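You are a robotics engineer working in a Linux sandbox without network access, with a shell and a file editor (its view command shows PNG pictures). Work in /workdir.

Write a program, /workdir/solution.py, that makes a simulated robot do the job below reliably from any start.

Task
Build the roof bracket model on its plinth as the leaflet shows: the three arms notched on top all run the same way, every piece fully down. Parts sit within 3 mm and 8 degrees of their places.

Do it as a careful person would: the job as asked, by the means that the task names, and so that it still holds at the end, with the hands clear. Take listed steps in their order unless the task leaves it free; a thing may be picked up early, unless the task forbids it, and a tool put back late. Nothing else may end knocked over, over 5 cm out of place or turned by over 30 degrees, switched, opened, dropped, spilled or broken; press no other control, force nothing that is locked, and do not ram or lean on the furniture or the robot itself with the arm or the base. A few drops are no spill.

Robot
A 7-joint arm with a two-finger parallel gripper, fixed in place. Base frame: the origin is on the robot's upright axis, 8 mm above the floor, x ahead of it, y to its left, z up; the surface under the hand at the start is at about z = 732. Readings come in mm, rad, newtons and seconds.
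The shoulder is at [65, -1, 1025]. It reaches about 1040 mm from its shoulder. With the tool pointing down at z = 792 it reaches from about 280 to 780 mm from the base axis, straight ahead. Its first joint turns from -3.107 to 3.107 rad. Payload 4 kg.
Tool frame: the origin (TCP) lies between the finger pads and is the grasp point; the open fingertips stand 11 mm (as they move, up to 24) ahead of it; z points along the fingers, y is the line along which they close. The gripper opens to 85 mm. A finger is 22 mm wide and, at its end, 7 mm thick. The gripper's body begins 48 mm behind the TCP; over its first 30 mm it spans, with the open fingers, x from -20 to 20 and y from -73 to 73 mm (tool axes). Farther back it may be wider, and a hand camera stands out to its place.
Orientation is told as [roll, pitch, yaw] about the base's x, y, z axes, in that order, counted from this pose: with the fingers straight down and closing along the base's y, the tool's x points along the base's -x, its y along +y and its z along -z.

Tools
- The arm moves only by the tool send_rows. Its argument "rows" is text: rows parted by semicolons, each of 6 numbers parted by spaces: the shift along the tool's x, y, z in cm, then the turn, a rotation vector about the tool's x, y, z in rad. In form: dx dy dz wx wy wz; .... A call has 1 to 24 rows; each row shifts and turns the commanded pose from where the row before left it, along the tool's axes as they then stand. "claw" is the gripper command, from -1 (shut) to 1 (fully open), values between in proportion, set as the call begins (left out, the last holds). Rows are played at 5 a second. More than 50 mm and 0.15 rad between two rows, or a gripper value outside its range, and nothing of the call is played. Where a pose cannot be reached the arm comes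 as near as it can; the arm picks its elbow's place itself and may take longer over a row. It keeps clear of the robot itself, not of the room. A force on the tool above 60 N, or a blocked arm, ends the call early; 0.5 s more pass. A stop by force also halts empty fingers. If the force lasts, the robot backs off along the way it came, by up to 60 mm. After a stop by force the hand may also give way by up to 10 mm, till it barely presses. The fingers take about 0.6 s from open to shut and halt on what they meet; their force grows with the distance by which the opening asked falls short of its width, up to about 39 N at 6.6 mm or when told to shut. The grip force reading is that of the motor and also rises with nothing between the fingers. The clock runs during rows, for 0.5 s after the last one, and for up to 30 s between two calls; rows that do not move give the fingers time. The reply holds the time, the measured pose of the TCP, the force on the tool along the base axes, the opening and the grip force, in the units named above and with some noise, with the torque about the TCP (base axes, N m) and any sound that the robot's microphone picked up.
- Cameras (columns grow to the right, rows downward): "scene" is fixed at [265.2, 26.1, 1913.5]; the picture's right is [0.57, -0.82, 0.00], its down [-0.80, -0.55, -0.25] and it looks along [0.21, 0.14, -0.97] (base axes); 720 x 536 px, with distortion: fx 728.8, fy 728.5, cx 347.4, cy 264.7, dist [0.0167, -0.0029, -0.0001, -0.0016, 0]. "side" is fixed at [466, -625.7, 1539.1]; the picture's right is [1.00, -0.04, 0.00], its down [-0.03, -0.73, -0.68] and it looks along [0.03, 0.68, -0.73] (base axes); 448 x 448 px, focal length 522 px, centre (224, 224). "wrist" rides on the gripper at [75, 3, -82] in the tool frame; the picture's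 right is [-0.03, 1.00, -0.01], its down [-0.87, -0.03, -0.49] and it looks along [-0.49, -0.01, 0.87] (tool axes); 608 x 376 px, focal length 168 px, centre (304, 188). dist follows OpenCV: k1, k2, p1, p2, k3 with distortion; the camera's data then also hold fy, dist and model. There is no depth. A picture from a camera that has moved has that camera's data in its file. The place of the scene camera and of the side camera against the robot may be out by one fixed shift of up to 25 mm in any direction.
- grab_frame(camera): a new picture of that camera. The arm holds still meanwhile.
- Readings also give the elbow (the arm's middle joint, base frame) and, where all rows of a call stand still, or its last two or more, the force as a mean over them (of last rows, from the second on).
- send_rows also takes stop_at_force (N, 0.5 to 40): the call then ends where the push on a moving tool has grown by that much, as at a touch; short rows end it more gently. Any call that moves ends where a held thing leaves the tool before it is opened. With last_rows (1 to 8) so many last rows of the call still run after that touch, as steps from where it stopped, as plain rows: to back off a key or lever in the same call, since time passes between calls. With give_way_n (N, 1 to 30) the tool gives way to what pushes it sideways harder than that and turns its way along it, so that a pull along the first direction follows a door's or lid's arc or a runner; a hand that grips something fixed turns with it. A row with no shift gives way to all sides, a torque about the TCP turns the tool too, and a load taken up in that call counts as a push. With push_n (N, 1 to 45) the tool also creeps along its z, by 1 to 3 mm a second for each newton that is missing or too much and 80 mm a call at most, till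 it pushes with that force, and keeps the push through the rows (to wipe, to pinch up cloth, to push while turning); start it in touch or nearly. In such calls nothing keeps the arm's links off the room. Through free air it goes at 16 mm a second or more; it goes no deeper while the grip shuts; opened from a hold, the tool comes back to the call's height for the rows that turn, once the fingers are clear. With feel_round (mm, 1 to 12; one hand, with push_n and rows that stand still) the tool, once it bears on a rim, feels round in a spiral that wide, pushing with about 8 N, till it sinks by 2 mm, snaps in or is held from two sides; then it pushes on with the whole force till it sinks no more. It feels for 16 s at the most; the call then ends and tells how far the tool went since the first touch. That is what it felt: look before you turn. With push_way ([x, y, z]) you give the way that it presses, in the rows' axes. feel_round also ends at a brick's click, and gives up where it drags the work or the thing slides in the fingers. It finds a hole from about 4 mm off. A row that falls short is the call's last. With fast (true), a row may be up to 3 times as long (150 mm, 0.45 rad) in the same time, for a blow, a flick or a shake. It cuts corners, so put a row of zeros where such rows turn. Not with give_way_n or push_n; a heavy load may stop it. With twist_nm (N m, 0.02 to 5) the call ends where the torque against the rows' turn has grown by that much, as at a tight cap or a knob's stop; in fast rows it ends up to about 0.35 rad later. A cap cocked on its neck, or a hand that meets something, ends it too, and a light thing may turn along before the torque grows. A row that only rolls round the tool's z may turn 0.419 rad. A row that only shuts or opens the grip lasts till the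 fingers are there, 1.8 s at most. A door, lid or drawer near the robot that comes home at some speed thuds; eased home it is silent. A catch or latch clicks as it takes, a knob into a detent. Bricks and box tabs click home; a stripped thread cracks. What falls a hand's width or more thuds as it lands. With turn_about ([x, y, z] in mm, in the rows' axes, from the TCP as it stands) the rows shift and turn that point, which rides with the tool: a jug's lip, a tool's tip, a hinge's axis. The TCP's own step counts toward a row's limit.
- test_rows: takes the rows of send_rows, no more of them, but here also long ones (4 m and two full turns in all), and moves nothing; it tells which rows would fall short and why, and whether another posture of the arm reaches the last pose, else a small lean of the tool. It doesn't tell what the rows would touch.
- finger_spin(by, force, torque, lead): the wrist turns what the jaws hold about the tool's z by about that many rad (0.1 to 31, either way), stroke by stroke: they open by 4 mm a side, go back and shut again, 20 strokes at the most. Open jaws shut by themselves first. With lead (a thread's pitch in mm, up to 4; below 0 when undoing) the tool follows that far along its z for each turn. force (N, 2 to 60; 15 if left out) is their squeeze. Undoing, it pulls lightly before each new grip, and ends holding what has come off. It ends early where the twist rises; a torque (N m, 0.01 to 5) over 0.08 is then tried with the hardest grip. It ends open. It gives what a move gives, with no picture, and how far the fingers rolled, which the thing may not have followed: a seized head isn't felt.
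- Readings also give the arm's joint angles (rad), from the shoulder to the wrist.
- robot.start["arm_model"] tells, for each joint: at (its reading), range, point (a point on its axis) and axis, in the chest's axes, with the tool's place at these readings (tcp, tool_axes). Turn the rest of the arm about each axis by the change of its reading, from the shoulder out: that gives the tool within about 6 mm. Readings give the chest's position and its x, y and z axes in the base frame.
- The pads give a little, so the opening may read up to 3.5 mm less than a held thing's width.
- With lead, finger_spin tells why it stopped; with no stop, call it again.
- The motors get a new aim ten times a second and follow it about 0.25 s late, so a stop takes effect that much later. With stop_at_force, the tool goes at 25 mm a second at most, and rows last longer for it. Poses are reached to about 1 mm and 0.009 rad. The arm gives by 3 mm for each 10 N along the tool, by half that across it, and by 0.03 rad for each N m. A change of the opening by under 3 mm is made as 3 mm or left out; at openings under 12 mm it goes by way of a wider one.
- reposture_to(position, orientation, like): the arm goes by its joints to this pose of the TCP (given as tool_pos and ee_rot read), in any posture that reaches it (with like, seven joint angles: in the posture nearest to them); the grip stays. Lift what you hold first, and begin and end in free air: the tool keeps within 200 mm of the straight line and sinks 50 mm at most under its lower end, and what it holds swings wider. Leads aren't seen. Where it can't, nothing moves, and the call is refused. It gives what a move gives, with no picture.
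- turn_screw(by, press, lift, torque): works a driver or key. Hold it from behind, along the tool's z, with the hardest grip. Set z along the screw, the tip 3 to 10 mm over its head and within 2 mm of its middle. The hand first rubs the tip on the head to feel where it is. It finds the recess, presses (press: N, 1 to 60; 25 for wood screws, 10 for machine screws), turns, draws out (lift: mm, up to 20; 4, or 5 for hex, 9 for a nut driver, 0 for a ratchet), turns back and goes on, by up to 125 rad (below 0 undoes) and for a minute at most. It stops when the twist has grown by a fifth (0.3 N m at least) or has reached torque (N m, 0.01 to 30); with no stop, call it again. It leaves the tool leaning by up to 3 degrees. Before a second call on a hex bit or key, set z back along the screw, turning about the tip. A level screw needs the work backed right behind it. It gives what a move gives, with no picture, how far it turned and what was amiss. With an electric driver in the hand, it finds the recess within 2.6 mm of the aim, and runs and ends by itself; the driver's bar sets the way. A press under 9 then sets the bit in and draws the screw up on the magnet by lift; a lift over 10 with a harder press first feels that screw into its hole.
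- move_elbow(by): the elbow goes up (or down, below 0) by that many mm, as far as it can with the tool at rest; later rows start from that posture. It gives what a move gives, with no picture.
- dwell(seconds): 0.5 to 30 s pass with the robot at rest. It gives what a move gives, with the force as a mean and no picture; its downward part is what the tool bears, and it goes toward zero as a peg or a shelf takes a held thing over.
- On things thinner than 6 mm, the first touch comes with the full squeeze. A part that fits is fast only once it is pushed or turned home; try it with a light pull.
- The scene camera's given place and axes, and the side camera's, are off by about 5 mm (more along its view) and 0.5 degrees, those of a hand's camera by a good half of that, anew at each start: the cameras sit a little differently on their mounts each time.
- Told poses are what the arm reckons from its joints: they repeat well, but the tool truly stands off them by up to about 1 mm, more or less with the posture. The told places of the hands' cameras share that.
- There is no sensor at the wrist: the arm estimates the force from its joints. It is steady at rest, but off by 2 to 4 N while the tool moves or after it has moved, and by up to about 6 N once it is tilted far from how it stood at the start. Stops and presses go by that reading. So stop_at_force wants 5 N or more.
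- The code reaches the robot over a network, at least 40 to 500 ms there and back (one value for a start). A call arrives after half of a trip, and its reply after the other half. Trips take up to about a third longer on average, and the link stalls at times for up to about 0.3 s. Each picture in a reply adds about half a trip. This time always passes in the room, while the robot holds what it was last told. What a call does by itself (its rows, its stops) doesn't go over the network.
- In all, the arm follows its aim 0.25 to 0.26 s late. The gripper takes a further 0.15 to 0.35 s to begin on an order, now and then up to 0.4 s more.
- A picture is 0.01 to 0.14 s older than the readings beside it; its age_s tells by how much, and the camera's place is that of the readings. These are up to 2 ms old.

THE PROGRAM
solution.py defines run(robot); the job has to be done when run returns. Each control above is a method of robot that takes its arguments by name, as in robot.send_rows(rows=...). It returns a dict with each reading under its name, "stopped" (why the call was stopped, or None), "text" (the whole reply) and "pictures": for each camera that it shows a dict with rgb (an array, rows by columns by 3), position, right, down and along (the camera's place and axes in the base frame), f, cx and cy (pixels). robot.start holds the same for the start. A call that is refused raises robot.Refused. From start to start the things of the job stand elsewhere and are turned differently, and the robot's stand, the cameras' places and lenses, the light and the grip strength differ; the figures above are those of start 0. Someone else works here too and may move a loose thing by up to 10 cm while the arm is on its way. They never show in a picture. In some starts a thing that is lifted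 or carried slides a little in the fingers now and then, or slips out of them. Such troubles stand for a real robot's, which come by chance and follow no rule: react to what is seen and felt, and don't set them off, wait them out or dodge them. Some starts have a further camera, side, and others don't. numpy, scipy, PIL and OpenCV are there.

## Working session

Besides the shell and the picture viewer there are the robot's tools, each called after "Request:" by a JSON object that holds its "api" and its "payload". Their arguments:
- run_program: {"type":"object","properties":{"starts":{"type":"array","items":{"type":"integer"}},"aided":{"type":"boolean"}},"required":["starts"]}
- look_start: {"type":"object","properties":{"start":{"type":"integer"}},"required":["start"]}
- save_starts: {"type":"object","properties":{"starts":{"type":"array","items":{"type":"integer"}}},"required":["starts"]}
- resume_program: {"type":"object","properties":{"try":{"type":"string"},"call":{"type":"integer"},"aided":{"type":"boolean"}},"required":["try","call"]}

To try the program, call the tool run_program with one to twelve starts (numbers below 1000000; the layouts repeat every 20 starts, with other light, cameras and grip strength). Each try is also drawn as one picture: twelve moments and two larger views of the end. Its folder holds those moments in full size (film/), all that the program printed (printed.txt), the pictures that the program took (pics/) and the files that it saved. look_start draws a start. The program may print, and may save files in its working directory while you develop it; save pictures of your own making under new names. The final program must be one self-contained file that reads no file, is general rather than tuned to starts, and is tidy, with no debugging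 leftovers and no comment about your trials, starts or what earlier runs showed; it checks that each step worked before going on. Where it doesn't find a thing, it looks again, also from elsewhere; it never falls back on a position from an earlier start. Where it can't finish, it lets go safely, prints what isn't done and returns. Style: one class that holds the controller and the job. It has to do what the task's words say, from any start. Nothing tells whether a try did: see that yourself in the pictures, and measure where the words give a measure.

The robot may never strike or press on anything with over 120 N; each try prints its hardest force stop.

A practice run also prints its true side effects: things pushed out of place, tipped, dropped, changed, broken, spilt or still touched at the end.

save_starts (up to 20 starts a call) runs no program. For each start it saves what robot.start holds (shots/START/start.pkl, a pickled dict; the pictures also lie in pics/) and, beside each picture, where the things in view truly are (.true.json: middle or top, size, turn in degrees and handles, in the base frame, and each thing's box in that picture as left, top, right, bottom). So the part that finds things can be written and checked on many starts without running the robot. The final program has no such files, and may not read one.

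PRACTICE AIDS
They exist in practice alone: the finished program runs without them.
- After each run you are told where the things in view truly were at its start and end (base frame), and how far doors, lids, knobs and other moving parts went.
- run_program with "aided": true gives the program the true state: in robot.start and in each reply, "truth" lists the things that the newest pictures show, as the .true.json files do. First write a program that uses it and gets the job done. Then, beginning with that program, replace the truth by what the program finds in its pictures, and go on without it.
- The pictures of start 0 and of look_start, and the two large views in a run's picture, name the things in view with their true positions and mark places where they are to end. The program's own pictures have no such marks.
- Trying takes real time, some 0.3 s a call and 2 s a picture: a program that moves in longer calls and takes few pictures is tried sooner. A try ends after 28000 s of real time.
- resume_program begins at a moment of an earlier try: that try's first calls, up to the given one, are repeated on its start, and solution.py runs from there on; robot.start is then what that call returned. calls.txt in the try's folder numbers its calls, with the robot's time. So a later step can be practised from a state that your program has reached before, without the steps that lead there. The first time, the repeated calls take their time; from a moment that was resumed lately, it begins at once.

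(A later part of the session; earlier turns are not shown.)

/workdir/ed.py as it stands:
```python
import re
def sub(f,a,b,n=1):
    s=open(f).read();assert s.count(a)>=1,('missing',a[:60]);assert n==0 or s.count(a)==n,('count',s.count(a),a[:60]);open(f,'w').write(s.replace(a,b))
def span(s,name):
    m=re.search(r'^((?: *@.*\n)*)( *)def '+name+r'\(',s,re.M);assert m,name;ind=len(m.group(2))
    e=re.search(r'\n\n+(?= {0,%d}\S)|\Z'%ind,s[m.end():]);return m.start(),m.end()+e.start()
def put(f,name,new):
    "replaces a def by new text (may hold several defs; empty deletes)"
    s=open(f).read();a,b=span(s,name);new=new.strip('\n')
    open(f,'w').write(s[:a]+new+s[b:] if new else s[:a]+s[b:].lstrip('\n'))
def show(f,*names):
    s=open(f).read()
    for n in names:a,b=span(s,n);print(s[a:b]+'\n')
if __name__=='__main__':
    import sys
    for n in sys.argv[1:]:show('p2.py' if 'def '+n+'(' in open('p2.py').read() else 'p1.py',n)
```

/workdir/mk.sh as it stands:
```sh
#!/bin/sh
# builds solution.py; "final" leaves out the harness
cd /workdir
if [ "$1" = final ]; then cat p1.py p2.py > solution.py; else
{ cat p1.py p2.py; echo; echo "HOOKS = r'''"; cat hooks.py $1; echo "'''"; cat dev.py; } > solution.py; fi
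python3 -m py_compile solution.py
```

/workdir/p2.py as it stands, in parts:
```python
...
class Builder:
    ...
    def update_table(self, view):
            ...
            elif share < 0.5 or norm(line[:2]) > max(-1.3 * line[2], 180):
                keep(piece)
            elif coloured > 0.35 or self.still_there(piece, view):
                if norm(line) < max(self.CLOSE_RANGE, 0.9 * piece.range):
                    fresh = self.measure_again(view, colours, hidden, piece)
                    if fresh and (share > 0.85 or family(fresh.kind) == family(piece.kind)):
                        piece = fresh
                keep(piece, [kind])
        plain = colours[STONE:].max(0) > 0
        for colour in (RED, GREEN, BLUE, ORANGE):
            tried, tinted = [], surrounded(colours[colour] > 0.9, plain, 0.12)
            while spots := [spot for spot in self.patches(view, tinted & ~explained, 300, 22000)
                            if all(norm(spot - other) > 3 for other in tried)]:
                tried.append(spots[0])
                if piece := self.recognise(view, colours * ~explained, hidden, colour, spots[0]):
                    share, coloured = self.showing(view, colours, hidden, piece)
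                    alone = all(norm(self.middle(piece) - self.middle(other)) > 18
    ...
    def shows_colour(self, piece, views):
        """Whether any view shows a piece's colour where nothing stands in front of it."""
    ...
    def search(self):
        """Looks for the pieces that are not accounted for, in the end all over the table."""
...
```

```bash
cd /workdir && sed -n 1021,1300p p2.py
```

```text
        def gap(other):
            skin = apply(inv(piece.pose) @ other.pose, self.shape(other.kind).skin)
            return box_distance(skin, shape.low, shape.high) - (other is piece)

        by_model = gap(self.plinth) < 60
        if by_model and self.whim() > 2 and self.drag(piece):
            return
        for other in sorted(self.loose, key=gap):
            if gap(other) < 28 and (grip := self.shifting_grip(other)):
                if self.pick(other, grip):
                    self.set_down()
                return
        if not (by_model and self.drag(piece)):
            self.forget(piece)
            self.hints.append(self.middle(piece))
            raise RuntimeError(f"the hand can't get at the {piece.kind}")

    # ------------------------------------------------------------ building

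    def plan_places(self):
        """Lists the leaflet's steps, with each piece's pose on the plinth."""
        steps, level = [], SEAT["plinth"]
        for kind in ("column", "cap"):
            steps.append([(kind, 0, 0, level)])
            level += SEAT[kind]
        for tier in HALF_LENGTH:
            steps += [[("lower " + tier, 0, 0, level)], [("upper " + tier, PI / 2, 0, level)]]
            if tier in PEG_AT:
                level += SEAT[tier]
                steps.append([("block", i * PI / 2, PEG_AT[tier], level) for i in range(4)])
                level += SEAT["block"]
        self.places = [Record(step=number, kind=kind, piece=None, play=0.033,
                              pose=spin(yaw) @ pose(self.scale * np.array([out, 0, height])))
                       for number, step in enumerate(steps) for kind, yaw, out, height in step]

    def bearers(self, place):
        """The pieces that carry and guide the piece at a place."""
        back = 2 if place.kind == "block" or "upper" in place.kind else 1
        return [other.piece for other in self.places
                if place.step - back <= other.step < place.step] or [self.plinth]

    def seat_pose(self, place, height=0):
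        """Where a piece has to pass at a height, given how the pieces under it really sit.

        An upper arm first finds its partner's notch and then draws it into line with the slots.
        """
        nominal = self.plinth.pose @ place.pose
        under = [inv(nominal) @ piece.pose for piece in self.bearers(place)]
        if place.kind == "block":
            arm = max(under, key=lambda each: abs(each[0, 0]))
            peg = apply(arm, (np.sign(arm[0, 0]) * norm(place.pose[:2, 3]), 0, 28))
            shift, yaw = peg[:2], wrap(yaw_of(arm), PI)
        elif len(under) < 4:
            shift, yaw = apply(under[0], 30 * UP)[:2], wrap(yaw_of(under[0]), PI / 2)
            play = 0.04 if place.kind == "cap" else 0.008
            yaw -= np.clip(yaw, -play, play)
        else:
            spots = np.array([apply(each, 18 * UP) for each in under[:4]])
            spots = spots[np.argsort(spots[:, 0])]
            shift = np.array([spots[1:3, 0].mean(), spots[[0, 3], 1].mean()])
            yaw = np.arctan2(*(spots[3] - spots[0])[1::-1])
        if "upper" in place.kind:
            notch = apply(under[-1], 20 * UP)
            share = 0.5 if "short" in place.kind else 0.1 + 0.8 * ramp(height / self.scale, 10, 15)
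            shift = np.array([notch[0], share * notch[1] + (1 - share) * shift[1]])
        return nominal @ pose(np.r_[shift, height], yaw * UP)

    def refit(self, piece, views, reaches=(3, 2, 1.5, 1.5)):
        """Fits a piece of the model to pictures, close to where it is thought to be."""
        sights = [(view, self.blockers(view, but=piece)) for view in views]
        spread = 1, 1, 0.3 if piece.kind == "block" else 1, 1e-4, 1e-4, 0.03
        return fit_pose(sights, self.shape(piece.kind), piece.pose, spread, reaches)

    def measure_bearers(self, place, views):
        for piece in self.bearers(place):
            fit = self.refit(piece, views)
            if fit.support > 0.45:
                piece.pose = fit.pose
            elif fit.seen > 40:
                raise RuntimeError(f"the {piece.kind} is not where it was")

    def measure_held(self, view):
        """Measures how the piece sits in the fingers. False if it has slid since last seen.

        The light shifts the edges along the pads as a small slide would, so they count
        little unless they show that an arm has clearly swung. For the same reason a shift
        along the line of sight is believed only as far as one across it goes with it.
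        """
        held, shape = self.held, self.shape(self.held.kind)
        evidence = self.evidence_for(view, held.kind)
        view = Record(**vars(view) | dict(camera=inv(view.tool) @ view.camera, tool=pose()))
        sights, twist = [(view, [])], 0.05 if held.kind == "column" else 0.005
        area = abs(evidence[silhouette(view, shape.solids, held.grip)]).sum() + 1

        def merit(fit):
            return fit.support + evidence[silhouette(view, shape.solids, fit.pose)].sum() / area

        def swung(start):
            return fit_pose(sights, shape, start, (1.5, 0.5, 1.5, 0.003, 0.07, twist),
                            (5, 4, 3, 2, 2), pivot=(0, 0, 0))

        starts = [offset(held.anchor, held.grip)[0]]
        if is_bar(held.kind) and not held.changes:
            starts += [-2.5, 2.5]
        fits = [fit_pose(sights, shape, moved(held.anchor, (ahead, 0, 0)),
                         (1.5, 0.5, 1.5, 0.003, 0.015, twist), (4, 3, 2, 2), (1, 0.1, 1))
                for ahead in starts]
        fit = near = max(
            fits, key=lambda fit: merit(fit) - largest_shift(shape, held.grip, fit.pose) / 50)
        if is_bar(held.kind):
            swing = swung(fit.pose)
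            if abs(offset(held.anchor, swing.pose)[4]) > 0.038:
                fit = swung(swing.pose)
        else:
            shift, sight = offset(held.anchor, fit.pose)[:3], offset(view.camera, fit.pose)[:3]
            sight /= norm(sight)
            depth, across = shift @ sight, norm(np.cross(shift, sight))
            fit.pose = moved(fit.pose, (np.clip(depth, -across, across) - depth) * sight)
        if fit.support < held.support - 0.1:
            far = search_pose(sights, [evidence], shape, held.anchor,
                              (25, 0.6, 25, 0.006, 0.6, 2 * twist), self.random)
            if merit(far) > merit(fit) + 0.3:
                fit = far
        if fit.support < 0.3 or (fit.support < 0.5 and merit(fit) < 0.8):
            raise RuntimeError(f"the {held.kind} sits askew in the fingers")
        if fit is not near:
            held.anchor, held.changes, held.slid = fit.pose, [], True
        steady = largest_shift(shape, held.grip, fit.pose) < 2 + shape.radius / 100
        held.changes = (held.changes if steady else []) + [offset(held.anchor, fit.pose)]
        held.grip = moved(held.anchor, *np.median(held.changes, axis=0).reshape(2, 3))
        held.support = fit.support
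        return steady

    def look_past(self, place, above):
        """Pictures of a place from either side of the held piece, taken as they are asked for."""
        ahead, points = self.held.grip[0, 3], self.surroundings()
        shifts = [(ahead - 60, 32, 0), (ahead - 25, -32, 0)] if is_bar(place.kind) else [
            (-62, 0, 0), (-35, 0, 0)]
        tools = [self.into_reach(moved(above, above[:3, :3] @ shift * (1, 1, 0)))
                 for shift in shifts]
        tools = [tool for tool in tools if self.clearance(tool, self.width, points, self.held) > 6]
        for tool in tools or [above]:
            self.travel(tool)
            yield self.look()

    def line_up(self, places):
        """Brings the held piece to just above a place. Gives the place and the piece's turn.

        A small piece that has slid far shows too little of its tilt, so it is better taken anew.
        """
        kind = self.held.kind
        for _ in range(5):
            choice = self.seat_for(self.held, places, self.surroundings())
            if choice is None or self.held.slid and not is_bar(kind) and self.misses < 3:
                break
            place, turn = choice
            high, views = self.depth(kind) + (36 if "upper" in kind else 25), []
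            for view in self.look_past(place, self.tool_over(place, turn, high)):
                views.append(view)
                if not self.measure_held(view):
                    break
            else:
                self.measure_bearers(place, views)
                self.move(self.tool_over(place, turn, high), step=12)
                if all(self.creep(self.tool_over(place, turn, self.depth(kind) + gap))
                       for gap in (14, 6)):
                    views.append(self.look())
                    if self.measure_held(views[-1]):
                        self.measure_bearers(place, views)
                        return choice
                self.rise()
        raise RuntimeError(f"the {kind} can't be lined up as it is held")

    def depth(self, kind):
        """How far a piece sinks from where it first meets the model."""
        return self.scale * (14 if "upper" in kind else SINK[family(kind)])

    def tool_over(self, place, turn, height, pull=0.15):
        """The tool pose with the piece so high over its seat.

        Lest the joints' play add up, the piece is drawn towards its proper place, and the
        mean by which earlier pieces landed off their aim is made up for.
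        """
        seat = self.seat_pose(place, height)
        astray = offset(seat, self.plinth.pose @ place.pose)
        seat = moved(seat, np.clip(astray[:3], -pull, pull) * (1, 1, 0),
                     np.clip(astray[5], -pull / 100, pull / 100) * UP)
        tool = seat @ spin(turn) @ inv(self.held.grip)
        bias = sum(self.landings, np.zeros(3)) / (len(self.landings) + 2)
        return moved(tool, -apply(spin(yaw_of(tool)), bias))

    def feel_down(self, place, turn, height):
        """Lowers the held piece to a height, feeling to each side if it catches in the middle.

        The round column hardly shows whether it has turned in the fingers, so that is felt too.
        """
        grip, twists = self.held.grip, (0, 0.09, -0.09) if place.kind == "column" else (0,)
        for (ahead, aside), twist in list(product(self.FEEL_SHIFTS, twists))[:9]:
            self.held.grip = grip @ spin(twist)
            shift = apply(spin(yaw_of(self.tool)), (ahead, aside, 0))
            self.creep(moved(self.tool_over(place, turn, self.depth(place.kind) + 1), shift))
            if self.sink(moved(self.tool_over(place, turn, height), shift), 7):
                return True
            self.move(moved(self.aim, (self.tool[2, 3] + 2 - self.aim[2, 3]) * UP), step=1)
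        return False

    def enter_blocks(self, place, turn, rim):
        """Dips an arm into its blocks' slots; they give way too easily for a stop by force."""
        if not self.settle(self.tool_over(place, turn, rim + 1.5), lever=80):
            return False
        free = self.push
        return (self.sink(self.tool_over(place, turn, rim - 4.5), 6)
                and self.push < max(free, 0) + 2.8 + 0.4 * self.misses)

    def lower_home(self, place, turn):
        """Lowers the held piece onto its seat. False if it caught on the way.

        A push off the middle tips the model, so an arm is brought to just over its seat
        and a block halfway down its peg; their weight does the rest.
        """
        kind, rim = place.kind, self.scale * SINK[family(place.kind)]
        if not self.creep(self.tool_over(place, turn, self.depth(kind) + 3)):
            return False
        if kind == "block":
            return (self.settle(self.tool_over(place, turn, rim + 0.3))
                    and self.creep(self.tool_over(place, turn, rim / 2 + 0.8), 5))
        if family(kind) in ("long", "beam"):
            entered = (("lower" in kind or self.feel_down(place, turn, rim + 1))
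                       and self.enter_blocks(place, turn, rim))
        else:
            entered = self.feel_down(place, turn, rim - 4.5)
        doubt = 2.5 * self.held.slid
        if entered:
            height, pull, force = (0.8 + doubt, 1.0, 5) if is_bar(kind) else (-4, 0.5, 7)
            self.creep(self.tool_over(place, turn, height, pull), force, 1)
        return entered and self.tool[2, 3] < self.tool_over(place, turn, 3 + doubt)[2, 3]

    def put_on(self, places):
        """Lines the held piece up, lowers it home, lets go and checks how it sits."""
        held = self.held
        for _ in range(2):
            place, turn = self.line_up(places)
            if self.lower_home(place, turn):
                tool, place.piece = self.tool, Record(kind=held.kind, pose=self.seat_pose(place))
                self.let_go(held.width + 9)
                self.inspect(place)
                miss = np.clip(offset(tool @ held.grip, place.piece.pose)[:3], -1.5, 1.5)
                self.landings.append(apply(spin(-yaw_of(tool)), miss * (1, 1, 0)))
                return
            self.misses += 1
            self.rise()
        raise RuntimeError(f"the {held.kind} does not go down")

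    def askew_blocks(self):
        """The places whose blocks have turned on their pegs and still lie open."""
        return [place for place in self.places
                if place.kind == "block" and place.piece and not self.is_covered(place)
                and abs(offset(self.seat_pose(place), place.piece.pose)[5]) > place.play]

    def pinch_into(self, place, goal, spare):
        """Brings a piece of the model into a pose by closing the fingers on it there."""
        wanted = Record(kind=place.kind, pose=moved(goal, 2 * UP))
        points = self.surroundings(but=place.piece)
        for grip in self.free_grips(self.grips(wanted, True), points):
            if self.clearance(grip.tool, grip.width + spare, points) > 0.5:
                self.set_opening(grip.width + spare)
                self.travel(moved(grip.tool, 30 * UP))
                if self.creep(moved(grip.tool, 6 * UP)) and self.settle(grip.tool):
                    self.set_opening(grip.width - 1)
                self.let_go(grip.width + 9)
                return

    def square_block(self, place):
        """Turns a block along its arm."""
        place.play += 0.008
        seat = self.seat_pose(place)
        self.pinch_into(place, moved(seat, offset(seat, place.piece.pose)[:3] * (0.5, 0.5, 0)), 9)
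        self.inspect(place)

    def about_column(self, angle):
```

```bash
cd /workdir && sed -n 1301,1700p p2.py
```

```text
        return self.plinth.pose @ spin(angle) @ inv(self.plinth.pose)

    def twist(self):
        """How far the topmost arms stand turned from the leaflet's places."""
        turns = [offset(self.plinth.pose @ place.pose, place.piece.pose)[5]
                 for place in self.places if place.piece and is_bar(place.kind)]
        return np.mean(turns[-2:]) if len(turns) > 1 else 0.0

    def is_twisted(self):
        return abs(self.twist()) > self.twist_play

    def untwist(self):
        """Turns the model back on its tenons, by its topmost piece."""
        self.twist_play += 0.002
        place = [place for place in self.places if place.piece][-1]
        back = self.about_column(np.clip(-1.2 * self.twist(), -0.044, 0.044))
        self.pinch_into(place, back @ place.piece.pose, 16)
        self.shaken = True

    def is_covered(self, place):
        """Whether a later piece of the model rests on the one at a place."""
        skin = apply(place.pose, self.shape(place.kind).skin)
        return any(box_distance(apply(inv(other.pose), skin), self.shape(other.kind).low,
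                                self.shape(other.kind).high) < 1
                   for other in self.places if other.piece and other.step > place.step)

    def is_seated(self, place, views):
        """Whether the views show a piece fully down in its place; None if they hardly show it."""
        piece, shape = place.piece, self.shape(place.kind)
        sights = [(view, self.blockers(view, but=piece)) for view in views]
        fits = [fit_pose(sights, shape, piece.pose @ spin(turn), (1.5, 1.5, 0.4, 1e-4, 1e-4, 0.06))
                for turn in ((0, -0.2, 0.2) if place.kind == "block" else (0,))]
        level = max(fits, key=lambda fit: fit.score)
        if level.seen < 40:
            return None
        if not self.shows_colour(piece, views):
            return False
        free = fit_pose(sights, shape, level.pose, (3, 3, 3, 0.1, 0.1, 0.1))
        fit = free if free.support > level.support + 0.2 else level
        astray = apply(inv(self.seat_pose(place)) @ fit.pose, shape.corners) - shape.corners
        if fit.support < 0.48 or astray[:, 2].max() > 3.5 or norm(astray.mean(0)[:2]) > 4:
            return False
        piece.pose = level.pose
        return True

    def shows_colour(self, piece, views):
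        """Whether any view shows a piece's colour where nothing stands in front of it."""
        for view in views:
            points, eye = apply(piece.pose, self.shape(piece.kind).core), view.camera[:3, 3]
            hand = hand_shape(round(view.width)).faces, view.tool
            for faces, where in self.blockers(view, but=piece) + [hand]:
                points = points[~shadowed(faces, apply(inv(where), points), apply(inv(where), eye))]
            pixels = project(view, points)
            pixels = pixels[in_picture(view, pixels)]
            tint = colour_maps(view, self.tones)[hues_of(piece.kind)].max(0)
            if len(pixels) > 3 and sample(tint, pixels[None]).mean() >= 0.4:
                return True
        return False

    def inspect(self, place):
        """Checks a piece just put on; one that sits wrong counts as loose again."""
        views = [self.look()]
        if self.is_seated(place, views):
            return
        spot = self.middle(place.piece)
        views += self.look_round(spot, 2)
        if not self.is_seated(place, views):
            place.piece = None
            self.lose(place.kind, spot)
            raise RuntimeError(f"the {place.kind} does not sit in its place")

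    def check_model(self):
        """Strikes off pieces that left their places, and counts those that fell into theirs.

        What lies under a piece that is only displaced can't be judged until that is taken off.
        """
        top = max(self.middle(piece)[2] for piece in self.model())
        views = self.look_round(np.r_[self.plinth.pose[:2, 3], top], 3, 220)
        self.follow_plinth(views)
        self.follow_twist(views)
        for place in reversed(self.places):
            if place.piece and not self.is_covered(place) and self.is_seated(place, views) is False:
                piece, place.piece = place.piece, None
                self.lose(piece.kind, self.middle(piece))
                if self.shows_colour(piece, views):
                    break
        for place in self.next_places():
            if place.kind in self.unseen():
                place.piece = Record(kind=place.kind, pose=self.seat_pose(place))
                if not self.is_seated(place, views):
                    place.piece = None
        for view in views:
            self.update_table(view)

    def follow_plinth(self, views):
        """Finds the plinth anew, and with it the model, if it has been moved."""
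        sights = [(view, self.blockers(view, but=self.plinth)) for view in views]
        shape, spread = self.shape("plinth"), (3, 3, 0.1, 1e-4, 1e-4, 0.05)
        fit = fit_pose(sights, shape, self.plinth.pose, spread)
        if fit.support < 0.5 and (found := self.find_plinth(views, [round(self.scale, 4)])):
            guess = moved(found.pose, (self.table - found.pose[2, 3]) * UP)
            fit = fit_pose(sights, shape, guess, spread)
        turn = yaw_of(fit.pose) - yaw_of(self.plinth.pose)
        now = fit.pose @ spin(wrap(turn, PI / 2) - turn)
        if fit.support >= 0.5 and largest_shift(shape, self.plinth.pose, now) > 3:
            change = now @ inv(self.plinth.pose)
            for piece in self.model():
                piece.pose = change @ piece.pose

    def follow_twist(self, views):
        """Finds how far a knock has turned the pieces over the column on their tenons."""
        crown = self.model()[2:]

        def score(angle):
            back = self.about_column(-angle)
            turned = [Record(**vars(view) | dict(camera=back @ view.camera, tool=back @ view.tool))
                      for view in views]
            return sum(self.refit(piece, turned, [2]).score for piece in crown[-6:])

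        change = self.about_column(max(0.02 * np.arange(-8, 9), key=score))
        for piece in crown:
            piece.pose = change @ piece.pose
        for piece in crown[-6:]:
            if (fit := self.refit(piece, views)).support > 0.45:
                piece.pose = fit.pose

    def make_room(self):
        """Shifts one piece that the growing model would put out of the hand's way."""
        blocks = sorted((piece for piece in self.loose if piece.kind == "block"),
                        key=lambda piece: apart(piece.pose, self.plinth.pose))
        waiting = self.waiting()
        pairs = list(zip(blocks, [place for place in waiting if place.kind == "block"]))
        pairs += [(piece, place) for piece in self.loose for place in waiting
                  if is_bar(piece.kind) and place.kind == "upper " + family(piece.kind)]
        for piece, place in pairs:
            if place.step <= waiting[0].step + 1 or apart(piece.pose, self.plinth.pose) > 200:
                continue
            future = [other for other in self.planned(place.step) if other.place is not place]
            points = self.obstacles([self.plinth] + future)
            if next(self.free_grips(self.grips(piece, True), points), None) is None:
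                self.shift_piece(piece)
                return True
        return False

    def unseen(self):
        """The kinds of which fewer pieces are known than the model still needs."""
        needed = [place.kind for place in self.waiting()]
        known = [piece.kind for piece in self.loose + [self.held] if piece]
        lacking = Counter(map(family, needed)) - Counter(map(family, known))
        return [kind for kind in Counter(needed) - Counter(known) if family(kind) in lacking]

    def follow_hints(self):
        """Looks closely where a piece fell, then where something unexplained showed."""
        visited = []
        while self.hints and self.unseen() and len(visited) < 5:
            spot = self.hints.pop()
            if self.beyond_work([spot]) < 130 and all(norm(spot - other) > 30 for other in visited):
                visited.append(spot)
                spot = np.r_[spot[:2], max(spot[2], self.table + 20)]
                views = self.look_round(spot, 3, 190)
                for view in views:
                    self.update_table(view)
                found = [self.find_fallen(kind, spot, views) for kind in self.unseen()]
                if any(found):
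                    self.loose.append(max(filter(None, found), key=lambda piece: piece.score))

    def search(self):
        """Looks for the pieces that are not accounted for, in the end all over the table."""
        self.follow_hints()
        for radius, side in self.SWEEPS:
            if self.unseen():
                for view in self.sweep(radius, side):
                    self.update_table(view)
                    if not self.unseen():
                        break
                self.follow_hints()
        if self.unseen():
            self.vain_effort += 5
            raise RuntimeError(f"the {self.unseen()[0]} can't be found")

    def candidates(self, kind):
        """Loose pieces that may be of a kind, the likeliest and nearest to the model first."""
        pieces = [piece for piece in self.loose if piece.kind == kind
                  or family(piece.kind) == family(kind) and piece.range > self.CLOSE_RANGE]
        return sorted(pieces, key=lambda piece: (piece.kind != kind,
                                                 apart(piece.pose, self.plinth.pose)))

    def add_piece(self):
        """Fetches the next piece of the leaflet and puts it on, or first makes that possible."""
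        places = self.next_places()
        kind = places[0].kind
        if not self.candidates(kind):
            self.loose = [piece for piece in self.loose if family(piece.kind) != family(kind)]
        elif not self.make_room():
            piece = self.candidates(kind)[0]
            around = self.surroundings(but=piece)
            grip = self.building_grip(piece, places, around, self.obstacles(self.model()))
            if piece.kind != kind or (grip is None and piece.range > self.CLOSE_RANGE):
                self.update_table(self.look_at(self.middle(piece)))
                piece.range = self.CLOSE_RANGE
            elif grip is None:
                self.shift_piece(piece)
            elif self.pick(piece, grip):
                self.put_on(places)

    def advance(self):
        """Sets right whatever is amiss, or else goes on with the model."""
        self.top_step = max([self.top_step] + [place.step for place in self.next_places()])
        if not self.unseen():
            self.hints = []
        if self.shaken:
            self.shaken = False
            self.check_model()
        elif self.held:
            self.set_down()
        elif self.unseen():
            self.search()
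        elif strays := [piece for piece in self.loose if not self.upright(piece)]:
            self.shift_piece(max(strays, key=lambda piece: self.middle(piece)[2]))
        elif self.is_twisted():
            self.untwist()
        elif askew := self.askew_blocks():
            self.square_block(askew[0])
        else:
            self.add_piece()

    def build(self):
        """Works on until the model is whole or a long row of attempts has brought nothing."""
        most = 0
        while (self.waiting() or self.shaken or self.is_twisted()) and self.vain_effort < 36:
            try:
                self.advance()
            except (RuntimeError, self.robot.Refused) as trouble:
                self.shaken, self.misses = True, self.misses + 1
                print(f"Setback: {trouble}.")
            self.vain_effort += 1
            if len(self.model()) > most:
                most, self.vain_effort, self.misses = len(self.model()), 0, 0

    def withdraw(self):
        """Takes the hand up and away from the model."""
        bearing, radius, height, roll, *_ = self.to_polar(self.aim)
        height = max(height, self.table + 340)
        self.travel(self.into_reach(self.from_polar(bearing, min(radius, 450), height, roll)))

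    def run(self):
        for stage in (self.take_posture, self.survey, self.build, self.release, self.withdraw):
            try:
                stage()
            except (RuntimeError, self.robot.Refused) as trouble:
                print(f"Stopped: {trouble}.")
        if self.waiting() or not self.places:
            missing = ", ".join(place.kind for place in self.waiting())
            print(f"Not built: {missing or 'the whole model'}.")
        elif self.is_twisted():
            print("All pieces are on, but the model stands turned on its plinth.")
        else:
            print("The model is built.")


def run(robot):
    Builder(robot).run()
```

```bash
cd /workdir && cat > _e.py <<'EOF'
from ed import *
sub('p2.py', """            elif fit.seen > 40:
                raise RuntimeError(f"the {piece.kind} is not where it was")""",
"""            elif fit.seen > 40 and (fit.support < 0.35 or not self.shows_colour(piece, views)):
                raise RuntimeError(f"the {piece.kind} is not where it was")""")
EOF
python3 _e.py && awk 'length>100' p1.py p2.py; ./mk.sh final && wc solution.py && (python3 -m pyflakes solution.py 2>&1 | head); python3 - <<'EOF'
import ast,re
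src=open('/workdir/solution.py').read()
t=ast.parse(src)
names=[n.name for n in ast.walk(t) if isinstance(n,(ast.FunctionDef,ast.ClassDef))]
for n in ast.walk(t):
    if isinstance(n,ast.Assign):
        for tg in n.targets:
            for x in ast.walk(tg):
                if isinstance(x,ast.Name) and x.id.isupper(): names.append(x.id)
                if isinstance(x,ast.Attribute): names.append(x.attr)
for n in sorted(set(names)):
    if len(re.findall(r'\b'+n+r'\b',src))<2: print('unused',n)
print([l for l in src.splitlines() if re.search(r'truth|open\(|pickle|imwrite|print\(',l)])
EOF
cat batch.sh; cat score.py
```

```text
  2085  12233 105929 solution.py
python3.13: No module named pyflakes
unused TABLE
unused __init__
['                print(f"Setback: {trouble}.")', '                print(f"Stopped: {trouble}.")', '            print(f"Not built: {missing or \'the whole model\'}.")', '            print("All pieces are on, but the model stands turned on its plinth.")', '            print("The model is built.")']
#!/bin/sh
# batch.sh seed slip layouts...
s=$1;p=$2;shift;shift
echo "$@" | tr ' ' '\n' | xargs -P2 -I{} python3 sim.py {} $s $p 2>&1 | sort -n | cut -c1-250
# python3 score.py RUNPREFIX : final truth against the places
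import sys,glob,re
from replay import *
exec(open('p1.py').read())
NAMES={'model column':'column','large cap block':'cap','small bearing block':'block','lower short arm':'lower short','upper short arm':'upper short','lower long arm':'lower long','upper long arm':'upper long','lower roof beam':'lower beam','upper roof beam':'upper beam'}
for d in sorted(glob.glob(f'runs/{sys.argv[1]}*'),key=lambda d:(d[:8],int(d.split('start')[1]))):
    try:d,rec=load(d)
    except Exception as e:print(d,'no rec',e);continue
    S=rec['looks'][-1]['after'];s=S['scale'];log=open(d+'/log.txt').read()
    R=[r for n,k,r in rec['calls'] if not isinstance(r,str)];T=[r['truth'] for r in R if r.get('truth')]
    out=f"{d[5:]} t{max(r.get('t',0) for r in R):.0f} c{len(R)} n{len(S['model'])-1}"
    if T and S['model']:
        T=T[-1];P=S['model'][0]['pose'].copy();pl=[t for t in T if 'plinth' in t['name']]
        if pl:P[:2,3]=np.clip(P[:2,3],np.array(pl[0]['centre'][:2])-.5,np.array(pl[0]['centre'][:2])+.5)
        places=[('column',0,0,32),('cap',0,0,87)];z=107
        for tier in HALF_LENGTH:
            places+=[('lower '+tier,0,0,z),('upper '+tier,PI/2,0,z)]
            if tier in PEG_AT:z+=28;places+=[('block',i*PI/2,PEG_AT[tier],z) for i in range(4)];z+=13
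        E=[]
        for k,y,o,z in places[:-1]:
            Q=P@spin(y)@pose(s*np.array([o,0,z]));c=apply(Q,shape_of(k,round(s,4)).middle)
            C=[t for t in T if NAMES.get(t['name'])==k]
            if not C:E.append((k,99,99,99,99));continue
            t=min(C,key=lambda t:norm(t['centre']-c));e=t['centre']-c
            E.append((k,norm(e[:2]),e[2],abs(np.degrees(wrap(np.radians(t['yaw'])-yaw_of(Q),symmetry(k)))),t['tilt']))
        w=[max(E,key=lambda e:abs(e[i])) for i in(1,2,3,4)]
        ok=all(np.hypot(e[1],e[2])<3.3 and e[3]<8 and e[4]<4 for e in E) and len(S['model'])==17
        out+=' BAD' if len(S['model'])<17 else f" {'OK ' if ok else 'BAD'} xy {w[0][1]:.1f}({w[0][0]}) z {w[1][2]:.1f} yaw {w[2][3]:.1f}({w[2][0]}) tilt {w[3][4]}"
    if len(S['model'])==17:
        o=offset(S['model'][0]['pose']@spin(PI/2)@pose((0,0,189*s)),S['model'][-1]['pose']);out+=f" top {norm(o[:2]):.1f}/{o[2]:.1f}"
    out+=' |'+' resurvey'*(log.count('cal 15')>1)+''.join(f' {k}{log.count(k)}' for k in('SLID','CATCH','EARS','square_block','not picked','shift_piece ','search','fallen','REFUSED','Traceback') if k in log)
    print(out,f"slips{log.count('left the tool')}"*('left the tool' in log),list(dict.fromkeys(l[9:].strip('.\n').replace('the ','') for l in open(d+'/printed.txt') if l.startswith('S') and 'slipped' not in l))[:7] or '')
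```

```bash
cd /workdir && sed -i 's/plain = colours\[STONE:\].max(0) > 0/plain = colours[[STONE, TABLE]].max(0) > 0/' p2.py && grep -n "STONE, TABLE\]" p2.py && ./mk.sh final && cp solution.py final_031.py && cp p1.py p1_031.py && cp p2.py p2_031.py
```

```text
564:        plain = colours[[STONE, TABLE]].max(0) > 0
```

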